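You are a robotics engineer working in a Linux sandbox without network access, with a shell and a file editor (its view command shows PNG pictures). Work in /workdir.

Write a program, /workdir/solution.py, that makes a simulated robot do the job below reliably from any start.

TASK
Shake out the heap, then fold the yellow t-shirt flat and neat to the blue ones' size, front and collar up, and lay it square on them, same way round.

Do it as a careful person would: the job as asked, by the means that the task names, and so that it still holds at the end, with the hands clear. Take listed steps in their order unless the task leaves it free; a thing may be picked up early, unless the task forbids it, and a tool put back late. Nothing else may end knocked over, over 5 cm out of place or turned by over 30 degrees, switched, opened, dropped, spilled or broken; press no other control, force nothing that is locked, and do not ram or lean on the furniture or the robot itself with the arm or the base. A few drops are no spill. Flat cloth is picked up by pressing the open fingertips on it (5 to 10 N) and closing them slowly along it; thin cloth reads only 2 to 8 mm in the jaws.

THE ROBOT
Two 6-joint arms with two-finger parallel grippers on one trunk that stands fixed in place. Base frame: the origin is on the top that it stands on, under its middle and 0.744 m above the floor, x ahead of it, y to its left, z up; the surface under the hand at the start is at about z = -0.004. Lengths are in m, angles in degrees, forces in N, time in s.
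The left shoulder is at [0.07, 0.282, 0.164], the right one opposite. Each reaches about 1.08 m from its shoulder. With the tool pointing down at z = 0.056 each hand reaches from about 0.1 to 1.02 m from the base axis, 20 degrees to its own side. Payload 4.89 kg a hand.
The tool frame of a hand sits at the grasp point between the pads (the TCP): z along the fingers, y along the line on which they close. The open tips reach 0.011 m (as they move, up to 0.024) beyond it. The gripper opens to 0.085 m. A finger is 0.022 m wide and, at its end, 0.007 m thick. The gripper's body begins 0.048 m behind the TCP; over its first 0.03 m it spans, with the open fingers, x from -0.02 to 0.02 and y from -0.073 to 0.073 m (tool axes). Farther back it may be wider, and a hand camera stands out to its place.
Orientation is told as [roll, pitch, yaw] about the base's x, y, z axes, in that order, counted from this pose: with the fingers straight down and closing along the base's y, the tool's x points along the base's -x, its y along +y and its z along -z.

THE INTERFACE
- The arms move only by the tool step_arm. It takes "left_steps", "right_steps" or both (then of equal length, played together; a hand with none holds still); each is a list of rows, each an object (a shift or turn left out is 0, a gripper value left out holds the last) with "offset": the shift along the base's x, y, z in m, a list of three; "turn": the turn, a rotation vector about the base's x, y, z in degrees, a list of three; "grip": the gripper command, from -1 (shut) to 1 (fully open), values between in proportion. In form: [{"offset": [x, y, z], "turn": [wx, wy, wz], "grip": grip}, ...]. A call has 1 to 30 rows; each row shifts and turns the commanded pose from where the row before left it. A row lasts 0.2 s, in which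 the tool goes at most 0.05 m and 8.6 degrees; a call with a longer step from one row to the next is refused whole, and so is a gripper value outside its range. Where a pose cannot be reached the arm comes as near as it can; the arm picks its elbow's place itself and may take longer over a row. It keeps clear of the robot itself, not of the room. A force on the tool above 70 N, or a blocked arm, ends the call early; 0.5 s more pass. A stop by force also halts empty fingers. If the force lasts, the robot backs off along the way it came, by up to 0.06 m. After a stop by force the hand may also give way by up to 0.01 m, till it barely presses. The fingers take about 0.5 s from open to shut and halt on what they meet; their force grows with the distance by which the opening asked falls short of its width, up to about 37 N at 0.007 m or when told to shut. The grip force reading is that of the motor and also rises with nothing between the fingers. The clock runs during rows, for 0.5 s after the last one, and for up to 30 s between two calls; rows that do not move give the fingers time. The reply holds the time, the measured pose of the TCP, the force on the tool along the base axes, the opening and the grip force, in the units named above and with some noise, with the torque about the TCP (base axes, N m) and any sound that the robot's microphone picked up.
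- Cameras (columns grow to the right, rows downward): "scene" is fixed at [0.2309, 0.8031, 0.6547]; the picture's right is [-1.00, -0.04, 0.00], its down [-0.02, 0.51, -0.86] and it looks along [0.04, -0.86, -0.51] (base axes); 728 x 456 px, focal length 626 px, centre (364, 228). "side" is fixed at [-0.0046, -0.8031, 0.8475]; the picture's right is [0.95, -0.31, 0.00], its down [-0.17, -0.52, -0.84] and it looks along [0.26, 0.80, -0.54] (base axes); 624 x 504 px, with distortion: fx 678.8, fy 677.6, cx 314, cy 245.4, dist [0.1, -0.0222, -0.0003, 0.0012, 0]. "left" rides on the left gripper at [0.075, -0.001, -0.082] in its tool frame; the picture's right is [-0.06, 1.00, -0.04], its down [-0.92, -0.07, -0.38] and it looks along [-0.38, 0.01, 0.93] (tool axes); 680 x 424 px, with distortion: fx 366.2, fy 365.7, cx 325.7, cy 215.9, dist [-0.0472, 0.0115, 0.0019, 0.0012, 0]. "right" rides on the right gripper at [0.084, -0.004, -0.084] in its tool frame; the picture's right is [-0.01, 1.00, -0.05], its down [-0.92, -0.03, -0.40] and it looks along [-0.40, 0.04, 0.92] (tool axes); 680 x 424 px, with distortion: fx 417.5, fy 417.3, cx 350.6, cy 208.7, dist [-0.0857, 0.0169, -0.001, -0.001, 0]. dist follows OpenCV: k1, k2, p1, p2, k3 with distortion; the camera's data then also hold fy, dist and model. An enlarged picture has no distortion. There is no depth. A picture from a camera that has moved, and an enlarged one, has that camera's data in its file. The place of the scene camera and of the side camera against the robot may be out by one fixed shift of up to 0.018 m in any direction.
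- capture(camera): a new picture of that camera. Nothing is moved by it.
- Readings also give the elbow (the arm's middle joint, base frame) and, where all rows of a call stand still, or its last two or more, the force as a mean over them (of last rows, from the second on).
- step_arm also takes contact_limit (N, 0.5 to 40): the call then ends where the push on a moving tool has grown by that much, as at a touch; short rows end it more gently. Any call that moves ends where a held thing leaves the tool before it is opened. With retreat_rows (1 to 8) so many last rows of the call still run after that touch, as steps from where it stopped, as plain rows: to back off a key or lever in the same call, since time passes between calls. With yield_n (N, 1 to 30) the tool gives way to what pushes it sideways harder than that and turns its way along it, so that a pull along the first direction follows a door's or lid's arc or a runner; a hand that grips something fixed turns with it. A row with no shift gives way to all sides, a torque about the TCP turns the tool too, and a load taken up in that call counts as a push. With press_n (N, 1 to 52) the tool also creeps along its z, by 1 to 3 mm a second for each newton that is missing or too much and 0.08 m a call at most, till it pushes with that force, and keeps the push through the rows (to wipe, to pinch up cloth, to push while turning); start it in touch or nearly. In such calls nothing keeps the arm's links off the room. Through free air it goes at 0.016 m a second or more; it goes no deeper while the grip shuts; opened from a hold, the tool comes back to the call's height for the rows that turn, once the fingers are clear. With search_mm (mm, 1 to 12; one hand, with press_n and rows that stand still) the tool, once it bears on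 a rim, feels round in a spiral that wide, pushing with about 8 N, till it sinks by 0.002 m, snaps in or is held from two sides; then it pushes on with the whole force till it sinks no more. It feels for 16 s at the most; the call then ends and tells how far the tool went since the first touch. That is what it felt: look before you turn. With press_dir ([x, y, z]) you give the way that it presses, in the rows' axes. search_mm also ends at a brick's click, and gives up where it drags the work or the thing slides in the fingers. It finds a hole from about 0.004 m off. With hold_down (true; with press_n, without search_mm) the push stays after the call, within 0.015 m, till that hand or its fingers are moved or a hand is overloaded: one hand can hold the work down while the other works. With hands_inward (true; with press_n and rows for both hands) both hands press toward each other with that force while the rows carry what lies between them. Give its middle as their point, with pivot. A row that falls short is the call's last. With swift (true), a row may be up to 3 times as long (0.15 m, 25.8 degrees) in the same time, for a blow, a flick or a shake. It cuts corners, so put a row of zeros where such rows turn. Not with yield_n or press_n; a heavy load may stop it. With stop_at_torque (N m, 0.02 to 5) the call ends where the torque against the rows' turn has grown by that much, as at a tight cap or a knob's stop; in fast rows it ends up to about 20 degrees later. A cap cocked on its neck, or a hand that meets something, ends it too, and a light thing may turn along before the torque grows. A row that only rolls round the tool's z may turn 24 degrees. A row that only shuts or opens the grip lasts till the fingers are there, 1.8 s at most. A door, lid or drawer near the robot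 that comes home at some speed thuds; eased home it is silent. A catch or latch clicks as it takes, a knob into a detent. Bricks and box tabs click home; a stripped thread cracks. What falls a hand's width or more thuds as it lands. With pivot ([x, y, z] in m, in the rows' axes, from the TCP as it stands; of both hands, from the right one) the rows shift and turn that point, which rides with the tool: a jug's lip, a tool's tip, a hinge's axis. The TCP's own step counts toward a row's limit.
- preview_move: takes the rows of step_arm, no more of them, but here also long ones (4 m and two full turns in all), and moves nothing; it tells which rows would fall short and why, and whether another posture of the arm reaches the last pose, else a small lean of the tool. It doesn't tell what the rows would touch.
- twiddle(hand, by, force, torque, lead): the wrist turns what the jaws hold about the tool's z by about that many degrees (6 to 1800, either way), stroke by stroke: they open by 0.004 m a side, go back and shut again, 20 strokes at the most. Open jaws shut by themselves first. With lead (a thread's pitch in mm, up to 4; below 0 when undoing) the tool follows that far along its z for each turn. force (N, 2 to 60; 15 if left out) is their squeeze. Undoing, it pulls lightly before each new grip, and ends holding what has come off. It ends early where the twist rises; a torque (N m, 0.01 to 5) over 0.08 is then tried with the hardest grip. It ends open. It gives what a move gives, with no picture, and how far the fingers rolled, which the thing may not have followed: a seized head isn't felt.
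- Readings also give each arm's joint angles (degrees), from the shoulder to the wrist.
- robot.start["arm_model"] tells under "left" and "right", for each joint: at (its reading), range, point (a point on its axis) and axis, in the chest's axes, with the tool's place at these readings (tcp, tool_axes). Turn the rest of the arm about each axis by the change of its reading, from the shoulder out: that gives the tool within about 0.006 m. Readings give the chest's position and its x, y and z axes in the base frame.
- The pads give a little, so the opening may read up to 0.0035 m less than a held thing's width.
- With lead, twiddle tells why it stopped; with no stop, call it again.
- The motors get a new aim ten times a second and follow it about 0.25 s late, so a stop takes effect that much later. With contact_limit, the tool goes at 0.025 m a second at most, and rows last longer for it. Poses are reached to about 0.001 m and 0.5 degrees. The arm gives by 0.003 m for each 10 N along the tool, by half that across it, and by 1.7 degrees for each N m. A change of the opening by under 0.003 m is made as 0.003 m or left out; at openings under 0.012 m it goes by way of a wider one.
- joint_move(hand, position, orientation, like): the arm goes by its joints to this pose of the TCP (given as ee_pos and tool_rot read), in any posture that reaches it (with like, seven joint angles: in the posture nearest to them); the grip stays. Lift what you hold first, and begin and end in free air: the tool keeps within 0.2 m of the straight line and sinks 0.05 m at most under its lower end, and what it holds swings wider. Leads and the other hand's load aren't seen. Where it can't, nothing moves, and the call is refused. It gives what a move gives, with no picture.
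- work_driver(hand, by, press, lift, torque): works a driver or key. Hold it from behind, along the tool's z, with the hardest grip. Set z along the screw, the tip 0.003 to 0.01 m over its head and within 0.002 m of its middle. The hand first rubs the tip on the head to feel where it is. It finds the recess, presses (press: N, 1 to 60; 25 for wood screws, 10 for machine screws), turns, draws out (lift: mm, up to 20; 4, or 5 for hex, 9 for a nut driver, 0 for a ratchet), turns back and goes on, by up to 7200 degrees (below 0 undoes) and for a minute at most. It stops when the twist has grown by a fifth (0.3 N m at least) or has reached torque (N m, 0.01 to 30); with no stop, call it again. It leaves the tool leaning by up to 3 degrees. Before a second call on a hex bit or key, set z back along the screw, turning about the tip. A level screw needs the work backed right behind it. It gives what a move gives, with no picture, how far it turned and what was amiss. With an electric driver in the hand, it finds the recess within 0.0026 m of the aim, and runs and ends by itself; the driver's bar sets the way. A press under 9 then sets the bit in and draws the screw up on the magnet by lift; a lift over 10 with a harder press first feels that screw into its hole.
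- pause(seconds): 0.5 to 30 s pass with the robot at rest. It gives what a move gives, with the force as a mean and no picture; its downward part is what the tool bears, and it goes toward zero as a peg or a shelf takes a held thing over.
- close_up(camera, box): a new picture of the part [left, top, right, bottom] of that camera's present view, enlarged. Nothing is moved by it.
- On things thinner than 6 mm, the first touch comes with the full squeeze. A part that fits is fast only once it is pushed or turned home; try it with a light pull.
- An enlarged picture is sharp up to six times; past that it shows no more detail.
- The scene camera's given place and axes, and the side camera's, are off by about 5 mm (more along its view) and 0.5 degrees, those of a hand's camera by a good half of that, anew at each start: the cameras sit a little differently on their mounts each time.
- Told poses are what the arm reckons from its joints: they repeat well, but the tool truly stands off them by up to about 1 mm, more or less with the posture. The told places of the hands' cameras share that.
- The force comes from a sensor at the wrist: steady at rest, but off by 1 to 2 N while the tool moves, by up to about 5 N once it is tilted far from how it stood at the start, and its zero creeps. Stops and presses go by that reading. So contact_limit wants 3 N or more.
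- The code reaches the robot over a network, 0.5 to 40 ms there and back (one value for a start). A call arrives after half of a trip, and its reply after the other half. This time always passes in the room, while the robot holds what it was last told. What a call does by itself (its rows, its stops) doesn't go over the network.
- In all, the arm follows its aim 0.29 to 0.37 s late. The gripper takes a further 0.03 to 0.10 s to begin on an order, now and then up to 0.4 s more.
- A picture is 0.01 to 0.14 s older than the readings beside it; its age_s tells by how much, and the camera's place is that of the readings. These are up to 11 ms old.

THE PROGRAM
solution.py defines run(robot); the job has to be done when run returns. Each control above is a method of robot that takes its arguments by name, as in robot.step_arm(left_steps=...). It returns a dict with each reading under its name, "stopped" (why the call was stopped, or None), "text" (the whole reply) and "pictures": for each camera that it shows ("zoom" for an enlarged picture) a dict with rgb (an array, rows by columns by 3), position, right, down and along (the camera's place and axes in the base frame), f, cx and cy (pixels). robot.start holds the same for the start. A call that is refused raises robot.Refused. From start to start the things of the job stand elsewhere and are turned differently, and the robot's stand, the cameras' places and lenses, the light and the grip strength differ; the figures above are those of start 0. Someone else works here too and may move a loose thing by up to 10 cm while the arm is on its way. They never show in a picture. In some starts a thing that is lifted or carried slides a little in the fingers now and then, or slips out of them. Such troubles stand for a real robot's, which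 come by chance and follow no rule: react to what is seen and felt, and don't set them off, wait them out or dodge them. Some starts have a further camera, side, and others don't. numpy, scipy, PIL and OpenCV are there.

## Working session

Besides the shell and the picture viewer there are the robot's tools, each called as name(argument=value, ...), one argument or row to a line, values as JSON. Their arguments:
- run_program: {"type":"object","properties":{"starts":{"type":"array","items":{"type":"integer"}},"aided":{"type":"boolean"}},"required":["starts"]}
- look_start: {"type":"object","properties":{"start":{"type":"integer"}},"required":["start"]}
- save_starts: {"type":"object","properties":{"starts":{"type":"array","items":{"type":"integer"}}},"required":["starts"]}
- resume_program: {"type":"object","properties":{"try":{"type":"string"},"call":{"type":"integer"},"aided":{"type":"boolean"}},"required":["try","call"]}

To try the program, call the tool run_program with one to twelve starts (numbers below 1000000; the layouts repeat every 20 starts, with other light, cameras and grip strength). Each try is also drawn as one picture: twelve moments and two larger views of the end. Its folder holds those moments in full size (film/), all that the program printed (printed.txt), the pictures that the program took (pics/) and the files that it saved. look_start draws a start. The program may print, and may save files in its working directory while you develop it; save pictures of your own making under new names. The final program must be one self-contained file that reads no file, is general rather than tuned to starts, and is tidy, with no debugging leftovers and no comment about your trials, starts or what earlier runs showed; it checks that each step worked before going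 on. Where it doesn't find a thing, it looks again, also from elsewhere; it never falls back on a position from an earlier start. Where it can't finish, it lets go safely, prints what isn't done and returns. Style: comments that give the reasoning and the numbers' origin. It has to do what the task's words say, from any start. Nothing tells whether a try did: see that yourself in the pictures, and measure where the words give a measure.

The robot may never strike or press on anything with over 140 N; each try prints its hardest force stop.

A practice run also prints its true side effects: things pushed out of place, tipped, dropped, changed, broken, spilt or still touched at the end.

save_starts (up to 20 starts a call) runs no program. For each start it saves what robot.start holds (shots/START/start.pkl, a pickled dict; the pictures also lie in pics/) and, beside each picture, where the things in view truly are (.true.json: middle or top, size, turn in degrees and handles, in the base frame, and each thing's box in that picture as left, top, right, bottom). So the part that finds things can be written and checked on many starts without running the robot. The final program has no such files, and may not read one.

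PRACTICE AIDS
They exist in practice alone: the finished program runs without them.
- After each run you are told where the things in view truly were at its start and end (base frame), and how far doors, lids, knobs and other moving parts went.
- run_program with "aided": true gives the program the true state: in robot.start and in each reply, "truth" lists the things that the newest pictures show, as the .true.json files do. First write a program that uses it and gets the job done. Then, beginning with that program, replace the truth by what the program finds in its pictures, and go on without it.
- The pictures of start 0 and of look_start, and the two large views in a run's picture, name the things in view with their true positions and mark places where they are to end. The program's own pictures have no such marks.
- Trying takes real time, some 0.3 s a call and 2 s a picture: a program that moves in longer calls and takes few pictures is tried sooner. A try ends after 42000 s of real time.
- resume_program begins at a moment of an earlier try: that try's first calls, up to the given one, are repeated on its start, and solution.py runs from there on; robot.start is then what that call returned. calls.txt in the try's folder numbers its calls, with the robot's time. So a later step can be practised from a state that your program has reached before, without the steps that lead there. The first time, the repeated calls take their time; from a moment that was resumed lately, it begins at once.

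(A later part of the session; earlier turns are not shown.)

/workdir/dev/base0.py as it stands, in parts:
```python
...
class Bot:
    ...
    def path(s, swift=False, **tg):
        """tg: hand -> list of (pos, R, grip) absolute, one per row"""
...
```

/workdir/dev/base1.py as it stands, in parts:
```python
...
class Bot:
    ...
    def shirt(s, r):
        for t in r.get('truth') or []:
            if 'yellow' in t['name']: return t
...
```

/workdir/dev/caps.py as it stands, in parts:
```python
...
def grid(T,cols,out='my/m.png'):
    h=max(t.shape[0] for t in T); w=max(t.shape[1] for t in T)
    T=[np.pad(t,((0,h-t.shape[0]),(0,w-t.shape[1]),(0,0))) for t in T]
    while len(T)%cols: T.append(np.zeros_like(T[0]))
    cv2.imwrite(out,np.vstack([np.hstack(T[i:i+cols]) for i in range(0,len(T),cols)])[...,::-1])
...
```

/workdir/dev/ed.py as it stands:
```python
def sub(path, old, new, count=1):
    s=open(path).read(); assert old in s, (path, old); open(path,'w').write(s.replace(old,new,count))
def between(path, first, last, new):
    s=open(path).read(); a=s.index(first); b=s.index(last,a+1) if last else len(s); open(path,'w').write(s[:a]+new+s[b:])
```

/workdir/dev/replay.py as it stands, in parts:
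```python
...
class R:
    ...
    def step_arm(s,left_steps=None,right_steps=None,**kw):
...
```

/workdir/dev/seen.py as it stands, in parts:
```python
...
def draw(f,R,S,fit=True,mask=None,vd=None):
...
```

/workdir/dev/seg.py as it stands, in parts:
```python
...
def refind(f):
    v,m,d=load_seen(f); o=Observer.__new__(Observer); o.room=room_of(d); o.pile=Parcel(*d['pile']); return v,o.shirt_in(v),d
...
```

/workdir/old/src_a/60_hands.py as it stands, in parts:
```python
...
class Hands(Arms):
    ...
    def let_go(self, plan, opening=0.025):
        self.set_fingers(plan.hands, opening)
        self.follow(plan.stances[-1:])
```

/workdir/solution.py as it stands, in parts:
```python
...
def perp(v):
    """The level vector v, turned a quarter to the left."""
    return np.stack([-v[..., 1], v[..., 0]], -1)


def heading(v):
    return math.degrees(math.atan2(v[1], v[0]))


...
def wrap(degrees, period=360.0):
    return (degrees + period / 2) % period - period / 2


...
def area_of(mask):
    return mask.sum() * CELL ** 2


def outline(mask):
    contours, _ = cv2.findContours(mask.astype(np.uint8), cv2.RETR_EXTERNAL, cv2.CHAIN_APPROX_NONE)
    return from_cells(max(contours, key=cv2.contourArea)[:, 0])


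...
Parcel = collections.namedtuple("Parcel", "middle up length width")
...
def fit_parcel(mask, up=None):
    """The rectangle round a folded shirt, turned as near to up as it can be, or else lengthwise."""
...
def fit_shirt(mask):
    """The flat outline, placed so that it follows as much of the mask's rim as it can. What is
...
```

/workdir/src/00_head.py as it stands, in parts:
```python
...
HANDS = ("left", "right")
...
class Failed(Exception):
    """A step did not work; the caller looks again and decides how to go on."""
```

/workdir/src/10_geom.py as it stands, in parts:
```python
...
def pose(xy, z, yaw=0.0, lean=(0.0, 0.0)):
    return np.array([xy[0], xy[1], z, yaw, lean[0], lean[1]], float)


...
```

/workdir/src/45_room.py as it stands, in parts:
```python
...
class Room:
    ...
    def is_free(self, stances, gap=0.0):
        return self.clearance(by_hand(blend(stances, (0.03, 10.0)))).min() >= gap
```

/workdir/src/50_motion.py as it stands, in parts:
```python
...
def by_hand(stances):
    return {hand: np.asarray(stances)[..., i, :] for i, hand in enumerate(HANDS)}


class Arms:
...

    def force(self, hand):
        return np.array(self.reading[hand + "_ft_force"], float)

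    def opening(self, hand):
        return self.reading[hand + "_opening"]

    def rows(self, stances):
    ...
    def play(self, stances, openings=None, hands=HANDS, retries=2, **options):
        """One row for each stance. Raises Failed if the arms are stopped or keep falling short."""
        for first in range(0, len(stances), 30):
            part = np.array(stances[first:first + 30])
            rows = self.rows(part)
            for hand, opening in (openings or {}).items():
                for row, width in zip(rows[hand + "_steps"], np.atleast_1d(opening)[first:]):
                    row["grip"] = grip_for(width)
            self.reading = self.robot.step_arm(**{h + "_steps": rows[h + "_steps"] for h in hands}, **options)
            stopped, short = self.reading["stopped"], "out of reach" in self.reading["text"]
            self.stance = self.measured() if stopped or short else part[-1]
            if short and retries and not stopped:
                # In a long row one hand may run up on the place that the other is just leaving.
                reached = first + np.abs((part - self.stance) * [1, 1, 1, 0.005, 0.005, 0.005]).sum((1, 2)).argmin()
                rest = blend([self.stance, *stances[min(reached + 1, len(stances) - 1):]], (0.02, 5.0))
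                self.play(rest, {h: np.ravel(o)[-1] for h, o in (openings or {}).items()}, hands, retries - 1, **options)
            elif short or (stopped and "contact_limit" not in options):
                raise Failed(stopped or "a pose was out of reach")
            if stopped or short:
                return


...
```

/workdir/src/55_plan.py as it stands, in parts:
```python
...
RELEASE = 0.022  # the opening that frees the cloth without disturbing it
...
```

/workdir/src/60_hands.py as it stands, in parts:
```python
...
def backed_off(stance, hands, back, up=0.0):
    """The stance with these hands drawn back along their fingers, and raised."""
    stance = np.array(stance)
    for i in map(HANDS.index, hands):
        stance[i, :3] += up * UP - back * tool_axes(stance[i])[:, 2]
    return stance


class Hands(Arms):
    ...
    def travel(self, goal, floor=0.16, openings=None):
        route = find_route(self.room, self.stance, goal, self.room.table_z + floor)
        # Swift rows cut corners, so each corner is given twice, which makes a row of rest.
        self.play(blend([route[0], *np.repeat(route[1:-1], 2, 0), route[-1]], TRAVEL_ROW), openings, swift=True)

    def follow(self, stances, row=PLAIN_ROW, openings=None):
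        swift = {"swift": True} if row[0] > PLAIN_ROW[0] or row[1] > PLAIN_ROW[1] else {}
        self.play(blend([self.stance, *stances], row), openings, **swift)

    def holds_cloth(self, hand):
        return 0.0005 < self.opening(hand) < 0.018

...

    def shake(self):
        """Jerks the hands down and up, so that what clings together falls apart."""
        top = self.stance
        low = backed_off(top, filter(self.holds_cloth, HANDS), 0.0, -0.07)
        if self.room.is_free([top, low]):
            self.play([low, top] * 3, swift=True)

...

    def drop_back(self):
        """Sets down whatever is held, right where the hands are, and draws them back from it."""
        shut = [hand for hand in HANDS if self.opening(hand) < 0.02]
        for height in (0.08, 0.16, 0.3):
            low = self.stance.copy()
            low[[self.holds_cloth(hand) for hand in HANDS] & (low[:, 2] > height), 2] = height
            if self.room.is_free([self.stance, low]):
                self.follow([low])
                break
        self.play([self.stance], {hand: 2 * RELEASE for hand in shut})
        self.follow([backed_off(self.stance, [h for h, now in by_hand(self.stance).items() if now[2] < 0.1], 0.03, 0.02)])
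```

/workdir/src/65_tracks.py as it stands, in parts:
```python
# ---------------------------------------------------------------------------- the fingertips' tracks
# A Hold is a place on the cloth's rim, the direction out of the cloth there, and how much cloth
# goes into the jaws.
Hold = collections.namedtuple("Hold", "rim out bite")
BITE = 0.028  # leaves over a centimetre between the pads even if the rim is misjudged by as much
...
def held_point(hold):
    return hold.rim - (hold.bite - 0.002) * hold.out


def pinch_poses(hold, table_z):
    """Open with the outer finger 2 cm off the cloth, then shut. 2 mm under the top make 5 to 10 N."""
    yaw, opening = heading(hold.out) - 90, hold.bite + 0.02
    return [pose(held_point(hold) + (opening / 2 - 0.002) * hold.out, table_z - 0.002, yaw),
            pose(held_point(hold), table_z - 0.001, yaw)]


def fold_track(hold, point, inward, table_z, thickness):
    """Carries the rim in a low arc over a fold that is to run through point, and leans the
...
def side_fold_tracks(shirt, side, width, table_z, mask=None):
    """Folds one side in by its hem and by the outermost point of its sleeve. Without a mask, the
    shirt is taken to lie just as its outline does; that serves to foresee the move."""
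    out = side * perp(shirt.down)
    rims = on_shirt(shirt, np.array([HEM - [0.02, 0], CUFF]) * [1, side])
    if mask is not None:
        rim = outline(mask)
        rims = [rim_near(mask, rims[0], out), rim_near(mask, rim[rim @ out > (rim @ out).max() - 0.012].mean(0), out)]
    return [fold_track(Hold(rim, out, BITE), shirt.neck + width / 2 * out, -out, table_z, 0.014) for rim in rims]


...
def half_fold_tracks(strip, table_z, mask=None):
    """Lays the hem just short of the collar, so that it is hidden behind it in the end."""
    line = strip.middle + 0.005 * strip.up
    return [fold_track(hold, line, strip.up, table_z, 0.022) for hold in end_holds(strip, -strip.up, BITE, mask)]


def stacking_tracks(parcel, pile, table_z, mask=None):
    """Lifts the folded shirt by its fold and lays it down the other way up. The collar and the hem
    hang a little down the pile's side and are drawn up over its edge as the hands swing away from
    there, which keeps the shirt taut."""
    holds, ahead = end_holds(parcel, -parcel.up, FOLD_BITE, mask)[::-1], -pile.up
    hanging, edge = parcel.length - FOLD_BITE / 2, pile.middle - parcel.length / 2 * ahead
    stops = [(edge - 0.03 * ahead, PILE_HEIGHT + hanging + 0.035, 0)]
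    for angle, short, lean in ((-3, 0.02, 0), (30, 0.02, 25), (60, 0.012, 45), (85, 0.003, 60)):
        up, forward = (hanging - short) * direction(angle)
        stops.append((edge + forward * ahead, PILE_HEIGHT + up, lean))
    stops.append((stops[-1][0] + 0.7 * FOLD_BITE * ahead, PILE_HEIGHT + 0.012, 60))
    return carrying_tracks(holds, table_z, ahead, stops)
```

```bash
cd /workdir && grep -n "line = strip\|def fold_track" -A3 runs/014_start78/solution.py | head -30; grep -n "landing" runs/014_start78/solution.py; cat > dev/t24.py <<'EOF'
exec(open('/workdir/dev/seg.py').read().split("def job")[0])
T=[]
for run in sys.argv[1:]:
    F=sorted(glob.glob(f'{run}/seen_*yellow*')); k=[i for i,f in enumerate(F) if 'fold_over' in f]
    if not k: continue
    v,m,d=refind(F[k[0]-1]); s=fit_shirt(m); P=Parcel(*d['pile'])
    for i in [k[0]-1]+k[:3]:
        v,m,d=refind(F[i]); p=fit_parcel(m,-s.down); rel=lambda x:(np.asarray(x)-s.neck)@np.array([s.down,perp(s.down)]).T
        r=rel(outline(m)); print(F[i][5:25],f'size {s.size:.3f} mid',rel(p.middle),'turn',round(wrap(heading(p.up)-heading(-s.down)),1),'size',round(p.length,3),round(p.width,3),'pile',round(P.length,3),round(P.width,3),'ext',r.min(0),r.max(0),'fill',round(area_of(m)/p.length/p.width,3))
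        T.append(draw(F[i],0.28,1.5,False,m))
    while len(T)%4: T.append(T[0]*0)
grid(T,4)
EOF
python3 dev/t24.py runs/014_start{60,64,68,78}; python3 - <<'EOF'
import json,glob
for k in range(20):
    for f in glob.glob(f'/workdir/shots/{k}/pics/*scene*.true.json'):
        d=json.load(open(f)); d=d if isinstance(d,list) else d.get('things',d)
        if k==0: print(d)
EOF
```

```text
954:def fold_track(hold, point, inward, table_z, thickness):
955-    """Carries the rim in a low arc over a fold that is to run through point, and leans the
956-    fingers over so that the cloth in them falls the right way."""
957-    radius = (point - held_point(hold)) @ inward
--
1014:    line = strip.middle + 0.005 * strip.up
1015-    return [fold_track(hold, line, strip.up, table_z, 0.022) for hold in end_holds(strip, -strip.up, BITE, mask)]
1016-
1017-
960:    landing = 1 - 0.6 * thickness / radius  # the round of the fold takes up some cloth
961:    for ahead, up, lean in ((-0.6, 0.55, 0), (0.1, 0.75, 15), (0.7 * landing, 0.4, 35), (landing, 0, 45)):
014_start60/seen_097 size 1.000 mid [ 0.211 -0.   ] turn -1.0 size 0.421 0.373 pile 0.203 0.171 ext [-0.008 -0.195] [0.425 0.197] fill 0.874
014_start60/seen_104 size 1.000 mid [ 0.219 -0.047] turn 0.5 size 0.423 0.278 pile 0.203 0.171 ext [ 0.001 -0.195] [0.433 0.095] fill 0.907
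014_start60/seen_111 size 1.000 mid [ 0.223 -0.003] turn -1.0 size 0.428 0.18 pile 0.203 0.171 ext [ 0.002 -0.096] [0.439 0.091] fill 0.981
014_start64/seen_057 size 0.995 mid [ 0.209 -0.009] turn 1.0 size 0.423 0.411 pile 0.205 0.172 ext [-0.01 -0.24] [0.425 0.209] fill 0.8
014_start64/seen_064 size 0.995 mid [ 0.199 -0.063] turn 1.0 size 0.423 0.313 pile 0.205 0.172 ext [-0.021 -0.244] [0.416 0.094] fill 0.838
014_start64/seen_071 size 0.995 mid [ 0.208 -0.007] turn 0.5 size 0.426 0.188 pile 0.205 0.172 ext [-0.009 -0.104] [0.427 0.089] fill 0.973
014_start64/seen_078 size 0.995 mid [ 0.107 -0.007] turn 2.0 size 0.212 0.187 pile 0.205 0.172 ext [-0.005 -0.106] [0.213 0.09 ] fill 0.974
014_start68/seen_070 size 1.011 mid [ 0.212 -0.003] turn 0.1 size 0.428 0.397 pile 0.203 0.17 ext [-0.009 -0.211] [0.43  0.204] fill 0.829
014_start68/seen_077 size 1.011 mid [ 0.217 -0.058] turn 0.6 size 0.427 0.292 pile 0.203 0.17 ext [-0.003 -0.212] [0.437 0.09 ] fill 0.861
014_start68/seen_084 size 1.011 mid [0.215 0.   ] turn -0.4 size 0.427 0.181 pile 0.203 0.17 ext [-0.005 -0.092] [0.432 0.093] fill 0.979
014_start68/seen_091 size 1.011 mid [0.113 0.   ] turn 0.1 size 0.214 0.176 pile 0.203 0.17 ext [ 0.003 -0.09 ] [0.222 0.09 ] fill 0.966
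014_start78/seen_070 size 1.016 mid [ 0.212 -0.004] turn -0.4 size 0.432 0.388 pile 0.209 0.175 ext [-0.01  -0.203] [0.431 0.201] fill 0.845
014_start78/seen_077 size 1.016 mid [ 0.221 -0.048] turn 1.6 size 0.429 0.286 pile 0.209 0.175 ext [-0.002 -0.197] [0.438 0.099] fill 0.883
014_start78/seen_084 size 1.016 mid [ 0.221 -0.   ] turn 0.1 size 0.432 0.191 pile 0.209 0.175 ext [-0.002 -0.097] [0.441 0.098] fill 0.968
014_start78/seen_091 size 1.016 mid [ 0.116 -0.001] turn 0.6 size 0.215 0.189 pile 0.209 0.175 ext [ 0.003 -0.097] [0.225 0.095] fill 0.976
[{'name': 'yellow t-shirt', 'centre': [0.184, 0.101, 0.026], 'corners': [[0.099, 0.068, 0.07], [0.268, 0.007, -0.002], [0.269, 0.162, -0.003], [0.076, 0.165, 0.015]], 'top_z': 0.096, 'own_corners': [[0.154, 0.086, 0.004], [0.18, 0.083, -0.003], [0.253, 0.024, -0.003], [0.144, 0.197, -0.003]], 'lies_open': 0.22, 'neck': [0.225, 0.124, -0.002], 'box': [352, 304, 487, 419]}, {'name': 'folded blue t-shirt', 'centre': [0.311, -0.333, 0.026], 'corners': [[0.373, -0.446, 0.031], [0.42, -0.266, 0.033], [0.217, -0.238, 0.028], [0.182, -0.373, 0.028]], 'top_z': 0.036, 'box': [294, 181, 412, 236]}, {'name': 'folded blue t-shirt', 'centre': [0.306, -0.326, 0.006], 'corners': [[0.363, -0.441, 0.012], [0.418, -0.264, 0.013], [0.218, -0.227, 0.009], [0.176, -0.36, 0.008]], 'top_z': 0.016, 'box': [298, 204, 415, 247]}]
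```

View /workdir/my/m.png

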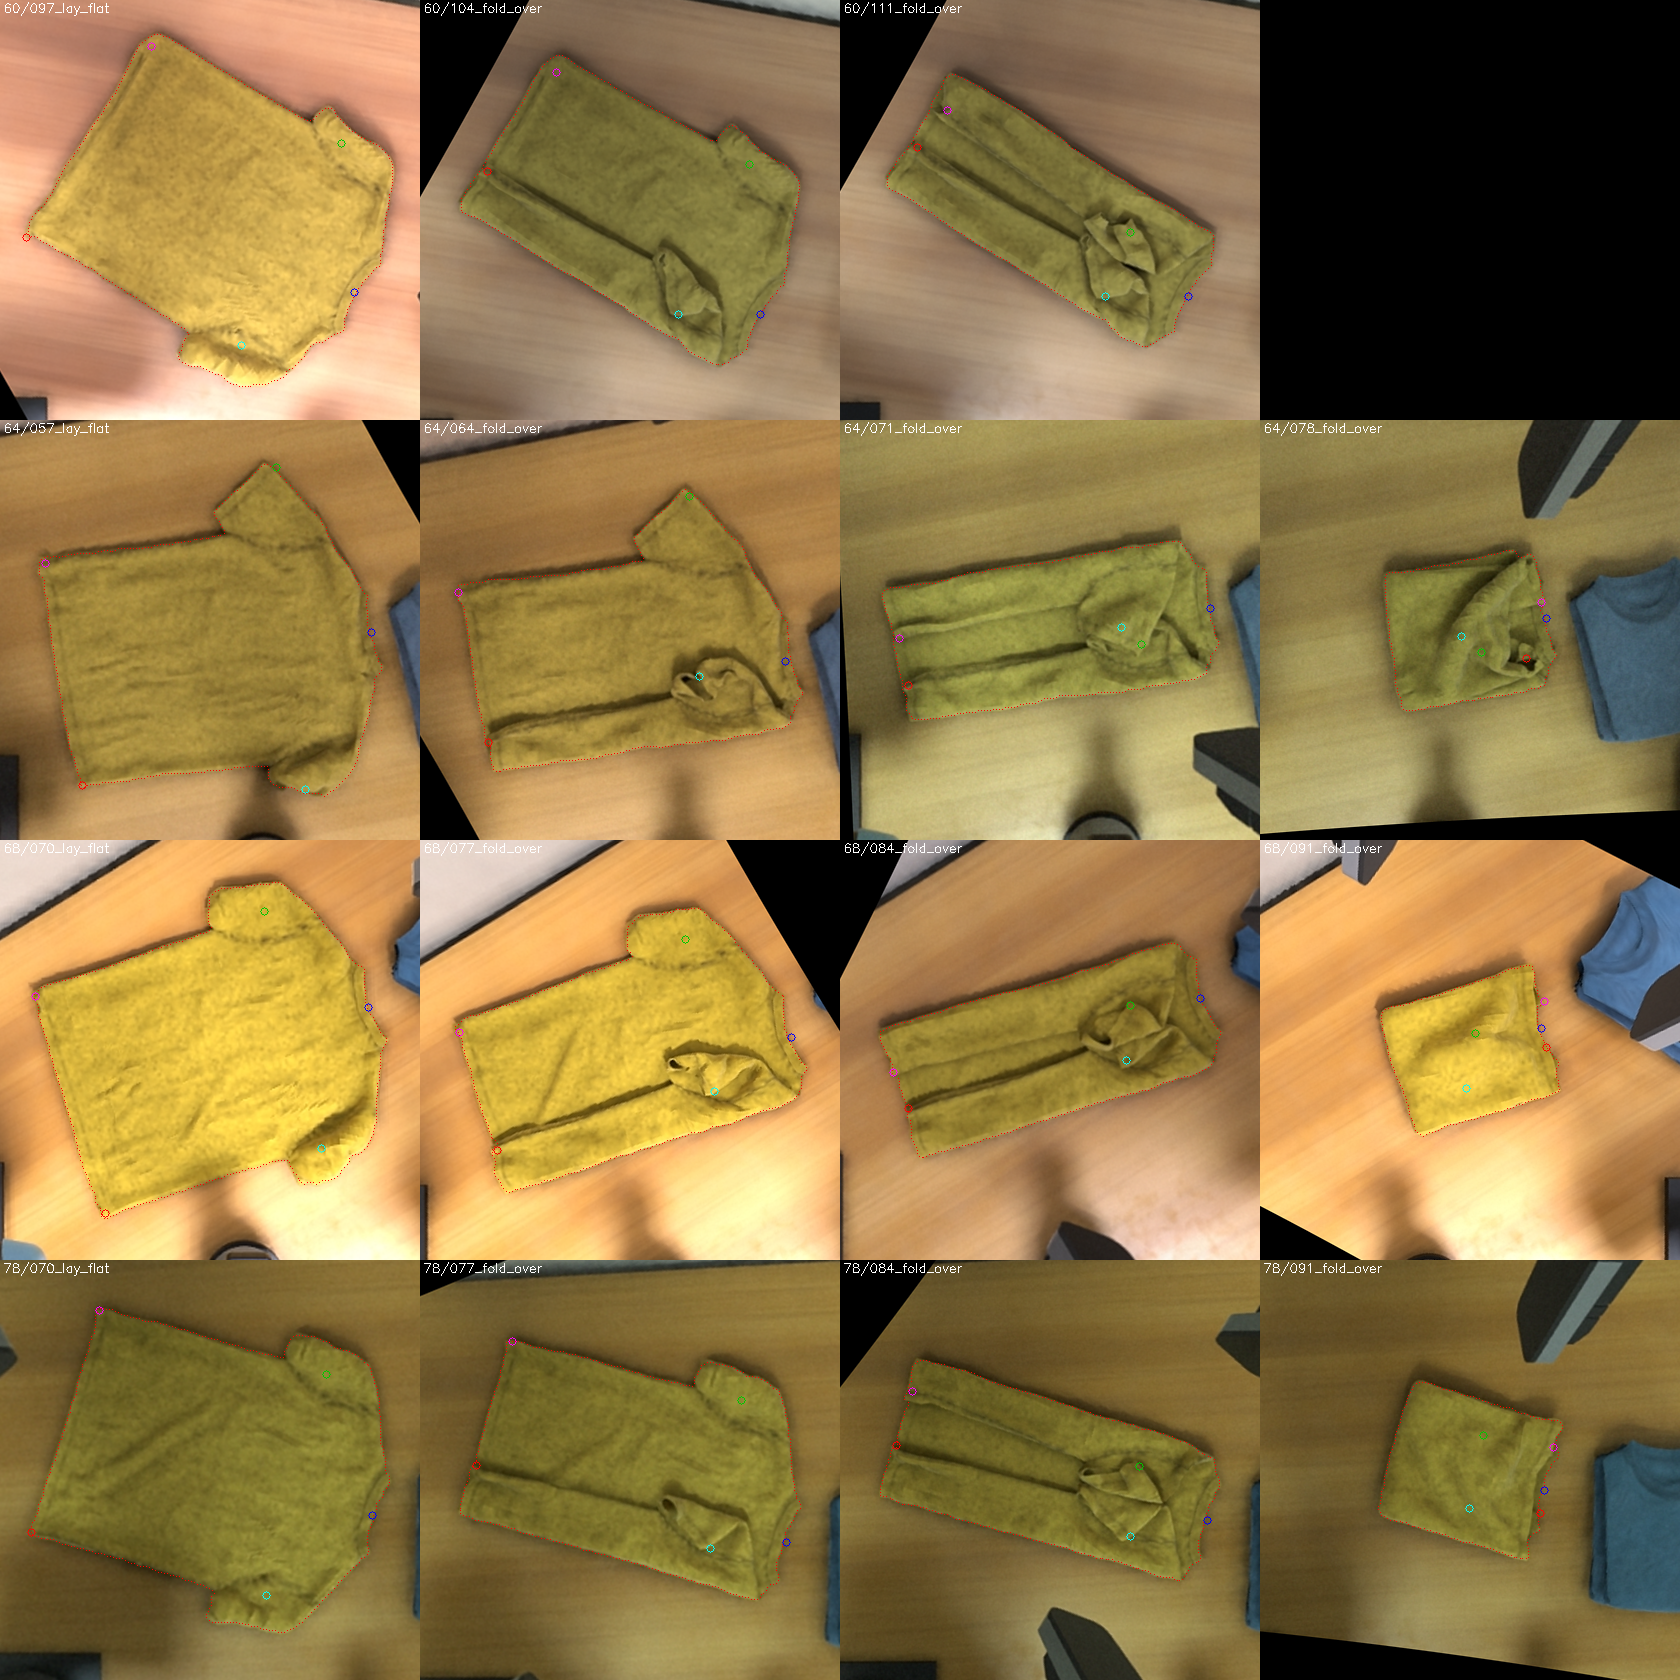

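```bash
cd /workdir && cp -r src my/src_022 && cat > /tmp/edit1.py <<'EOF'
import sys; sys.path.insert(0,'/workdir/dev')
from ed import sub, between
# motion
sub('src/50_motion.py','''            self.reading = self.robot.step_arm(**{h + "_steps": rows[h + "_steps"] for h in hands}, **options)
''','''            try:
                self.reading = self.robot.step_arm(**{h + "_steps": rows[h + "_steps"] for h in hands}, **options)
            except self.robot.Refused as refusal:
                raise Failed(f"a move was refused: {refusal}") from refusal
''')
sub('src/50_motion.py','''    def force(self, hand):
        return np.array(self.reading[hand + "_ft_force"], float)
''','''    def upward_forces(self):
        return np.array([self.reading[hand + "_ft_force"][2] for hand in HANDS], float)
''')
# hands
between('src/60_hands.py','    def holds_cloth','    def shake','''    def holds_cloth(self, hand, thickness=0.0005):
        return thickness < self.opening(hand) < 0.018

    def pinch(self, plan, floor=0.11, thickness=0.0005):
        """The inner finger holds the cloth still while the outer one sweeps its rim up. For that
        the hand moves inward by half of what the fingers close. Tells whether each hand has caught
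        that thickness of cloth; if not, they have let go again."""
        above, at, shut = plan.stances[:3].copy()
        wide = {hand: 2 * np.linalg.norm(by_hand(shut - at)[hand][:2]) + 0.004 for hand in plan.hands}
        self.travel(above, floor, wide)
        unloaded = self.upward_forces()
        self.follow([backed_off(at, plan.hands, 0.0, up) for up in (0.022, 0.007, 0.0)])
        # The tips should press with 5 N at least, and the arm gives by 0.3 mm for each newton.
        deeper = 0.0003 * np.clip(5 + unloaded - self.upward_forces(), 0, 5) * np.isin(HANDS, plan.hands)
        at[:, 2], shut[:, 2] = at[:, 2] - deeper, shut[:, 2] - deeper
        # The last squeeze drives cloth under the fingertips, so the hand eases off the table for it.
        shares, rises = np.array([0.25, 0.5, 0.75, 1.0, 1.0]), (0, 0, 0, 0.002, 0.004)
        self.play([backed_off(at + (shut - at) * share, plan.hands, 0.0, up) for share, up in zip(shares, rises)],
                  {hand: wide[hand] * (1 - shares) for hand in plan.hands})
        if all(self.holds_cloth(hand, thickness) for hand in plan.hands):
            return True
        self.play([backed_off(shut + (at - shut) * share, plan.hands, 0.0, 0.004) for share in shares[:-1]],
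                  {hand: wide[hand] * shares for hand in plan.hands})
        self.follow([above])
        return False

    def finish(self, plan, first, row, opening=RELEASE):
        """Follows the plan from this stance on, lets go, strokes the cloth flat and draws back."""
        self.follow(plan.stances[first:-2], row)
        self.follow(plan.stances[-3:], (0.025, 8.0), {hand: np.linspace(RELEASE, opening, 3) for hand in plan.hands})

''')
between('src/60_hands.py','    def drop_back',None,'''    def let_go(self):
        """Sets down whatever is held, right where the hands are, and draws them back from it."""
        holders = np.array([self.holds_cloth(hand) for hand in HANDS])
        for height in (0.08, 0.16, 0.3) if holders.any() else ():
            low = self.stance.copy()
            low[holders & (low[:, 2] > height), 2] = height
            if self.room.is_free([self.stance, low]):
                self.follow([low])
                break
        shut = [hand for hand in HANDS if self.opening(hand) < 0.018]
        if shut:
            self.play([self.stance], {hand: 2 * RELEASE for hand in shut})
        down = [hand for hand, now in by_hand(self.stance).items() if now[2] < 0.1]
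        if down:
            self.follow([backed_off(self.stance, down, 0.04, 0.03)])

''')
# tracks
sub('src/65_tracks.py','''# A Hold is a place on the cloth's rim, the direction out of the cloth there, and how much cloth
# goes into the jaws.
Hold = collections.namedtuple("Hold", "rim out bite")''','''# A Hold is a place on the cloth's rim, the direction out of the cloth there, how much cloth goes
# into the jaws, and how high over the table it lies.
Hold = collections.namedtuple("Hold", "rim out bite height", defaults=[0.0])''')
sub('src/65_tracks.py','''    yaw, opening = heading(hold.out) - 90, hold.bite + 0.02
    return [pose(held_point(hold) + (opening / 2 - 0.002) * hold.out, table_z - 0.002, yaw),
            pose(held_point(hold), table_z - 0.001, yaw)]''','''    yaw, opening, top = heading(hold.out) - 90, hold.bite + 0.02, table_z + hold.height
    return [pose(held_point(hold) + (opening / 2 - 0.002) * hold.out, top - 0.002, yaw),
            pose(held_point(hold), top - 0.001, yaw)]''')
sub('src/65_tracks.py','''    return [fold_track(Hold(rim, out, BITE), shirt.neck + width / 2 * out, -out, table_z, 0.014) for rim in rims]''',
'''    line = shirt.neck + (width / 2 - 0.008) * out  # the round of the fold bulges out by this much
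    return [fold_track(Hold(rim, out, BITE), line, -out, table_z, 0.014) for rim in rims]''')
sub('src/65_tracks.py','''    """Lays the hem just short of the collar, so that it is hidden behind it in the end."""
    line = strip.middle + 0.005 * strip.up''','''    """Lays the hem a little beyond the collar. Lifting the shirt by this fold rolls the hem back by
    some 2 cm, so that it is hidden under the collar in the end."""
    line = strip.middle + 0.012 * strip.up''')
sub('src/65_tracks.py','''    for angle, short, lean in ((-3, 0.02, 0), (30, 0.02, 25), (60, 0.012, 45), (85, 0.003, 60)):''','''    for angle, short, lean in ((-3, 0.02, 0), (30, 0.02, 15), (60, 0.012, 10), (85, 0.003, 0)):''')
sub('src/65_tracks.py','''PILE_HEIGHT + 0.012, 60))''','''PILE_HEIGHT + 0.012, 0))''')
EOF
python3 /tmp/edit1.py; grep -n "self.force\|\.force(" -r src; sed -n '/^def stacking_tracks/,$p' src/65_tracks.py
```

```text
def stacking_tracks(parcel, pile, table_z, mask=None):
    """Lifts the folded shirt by its fold and lays it down the other way up. The collar and the hem
    hang a little down the pile's side and are drawn up over its edge as the hands swing away from
    there, which keeps the shirt taut."""
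    holds, ahead = end_holds(parcel, -parcel.up, FOLD_BITE, mask)[::-1], -pile.up
    hanging, edge = parcel.length - FOLD_BITE / 2, pile.middle - parcel.length / 2 * ahead
    stops = [(edge - 0.03 * ahead, PILE_HEIGHT + hanging + 0.035, 0)]
    for angle, short, lean in ((-3, 0.02, 0), (30, 0.02, 15), (60, 0.012, 10), (85, 0.003, 0)):
        up, forward = (hanging - short) * direction(angle)
        stops.append((edge + forward * ahead, PILE_HEIGHT + up, lean))
    stops.append((stops[-1][0] + 0.7 * FOLD_BITE * ahead, PILE_HEIGHT + 0.012, 0))
    return carrying_tracks(holds, table_z, ahead, stops)
```

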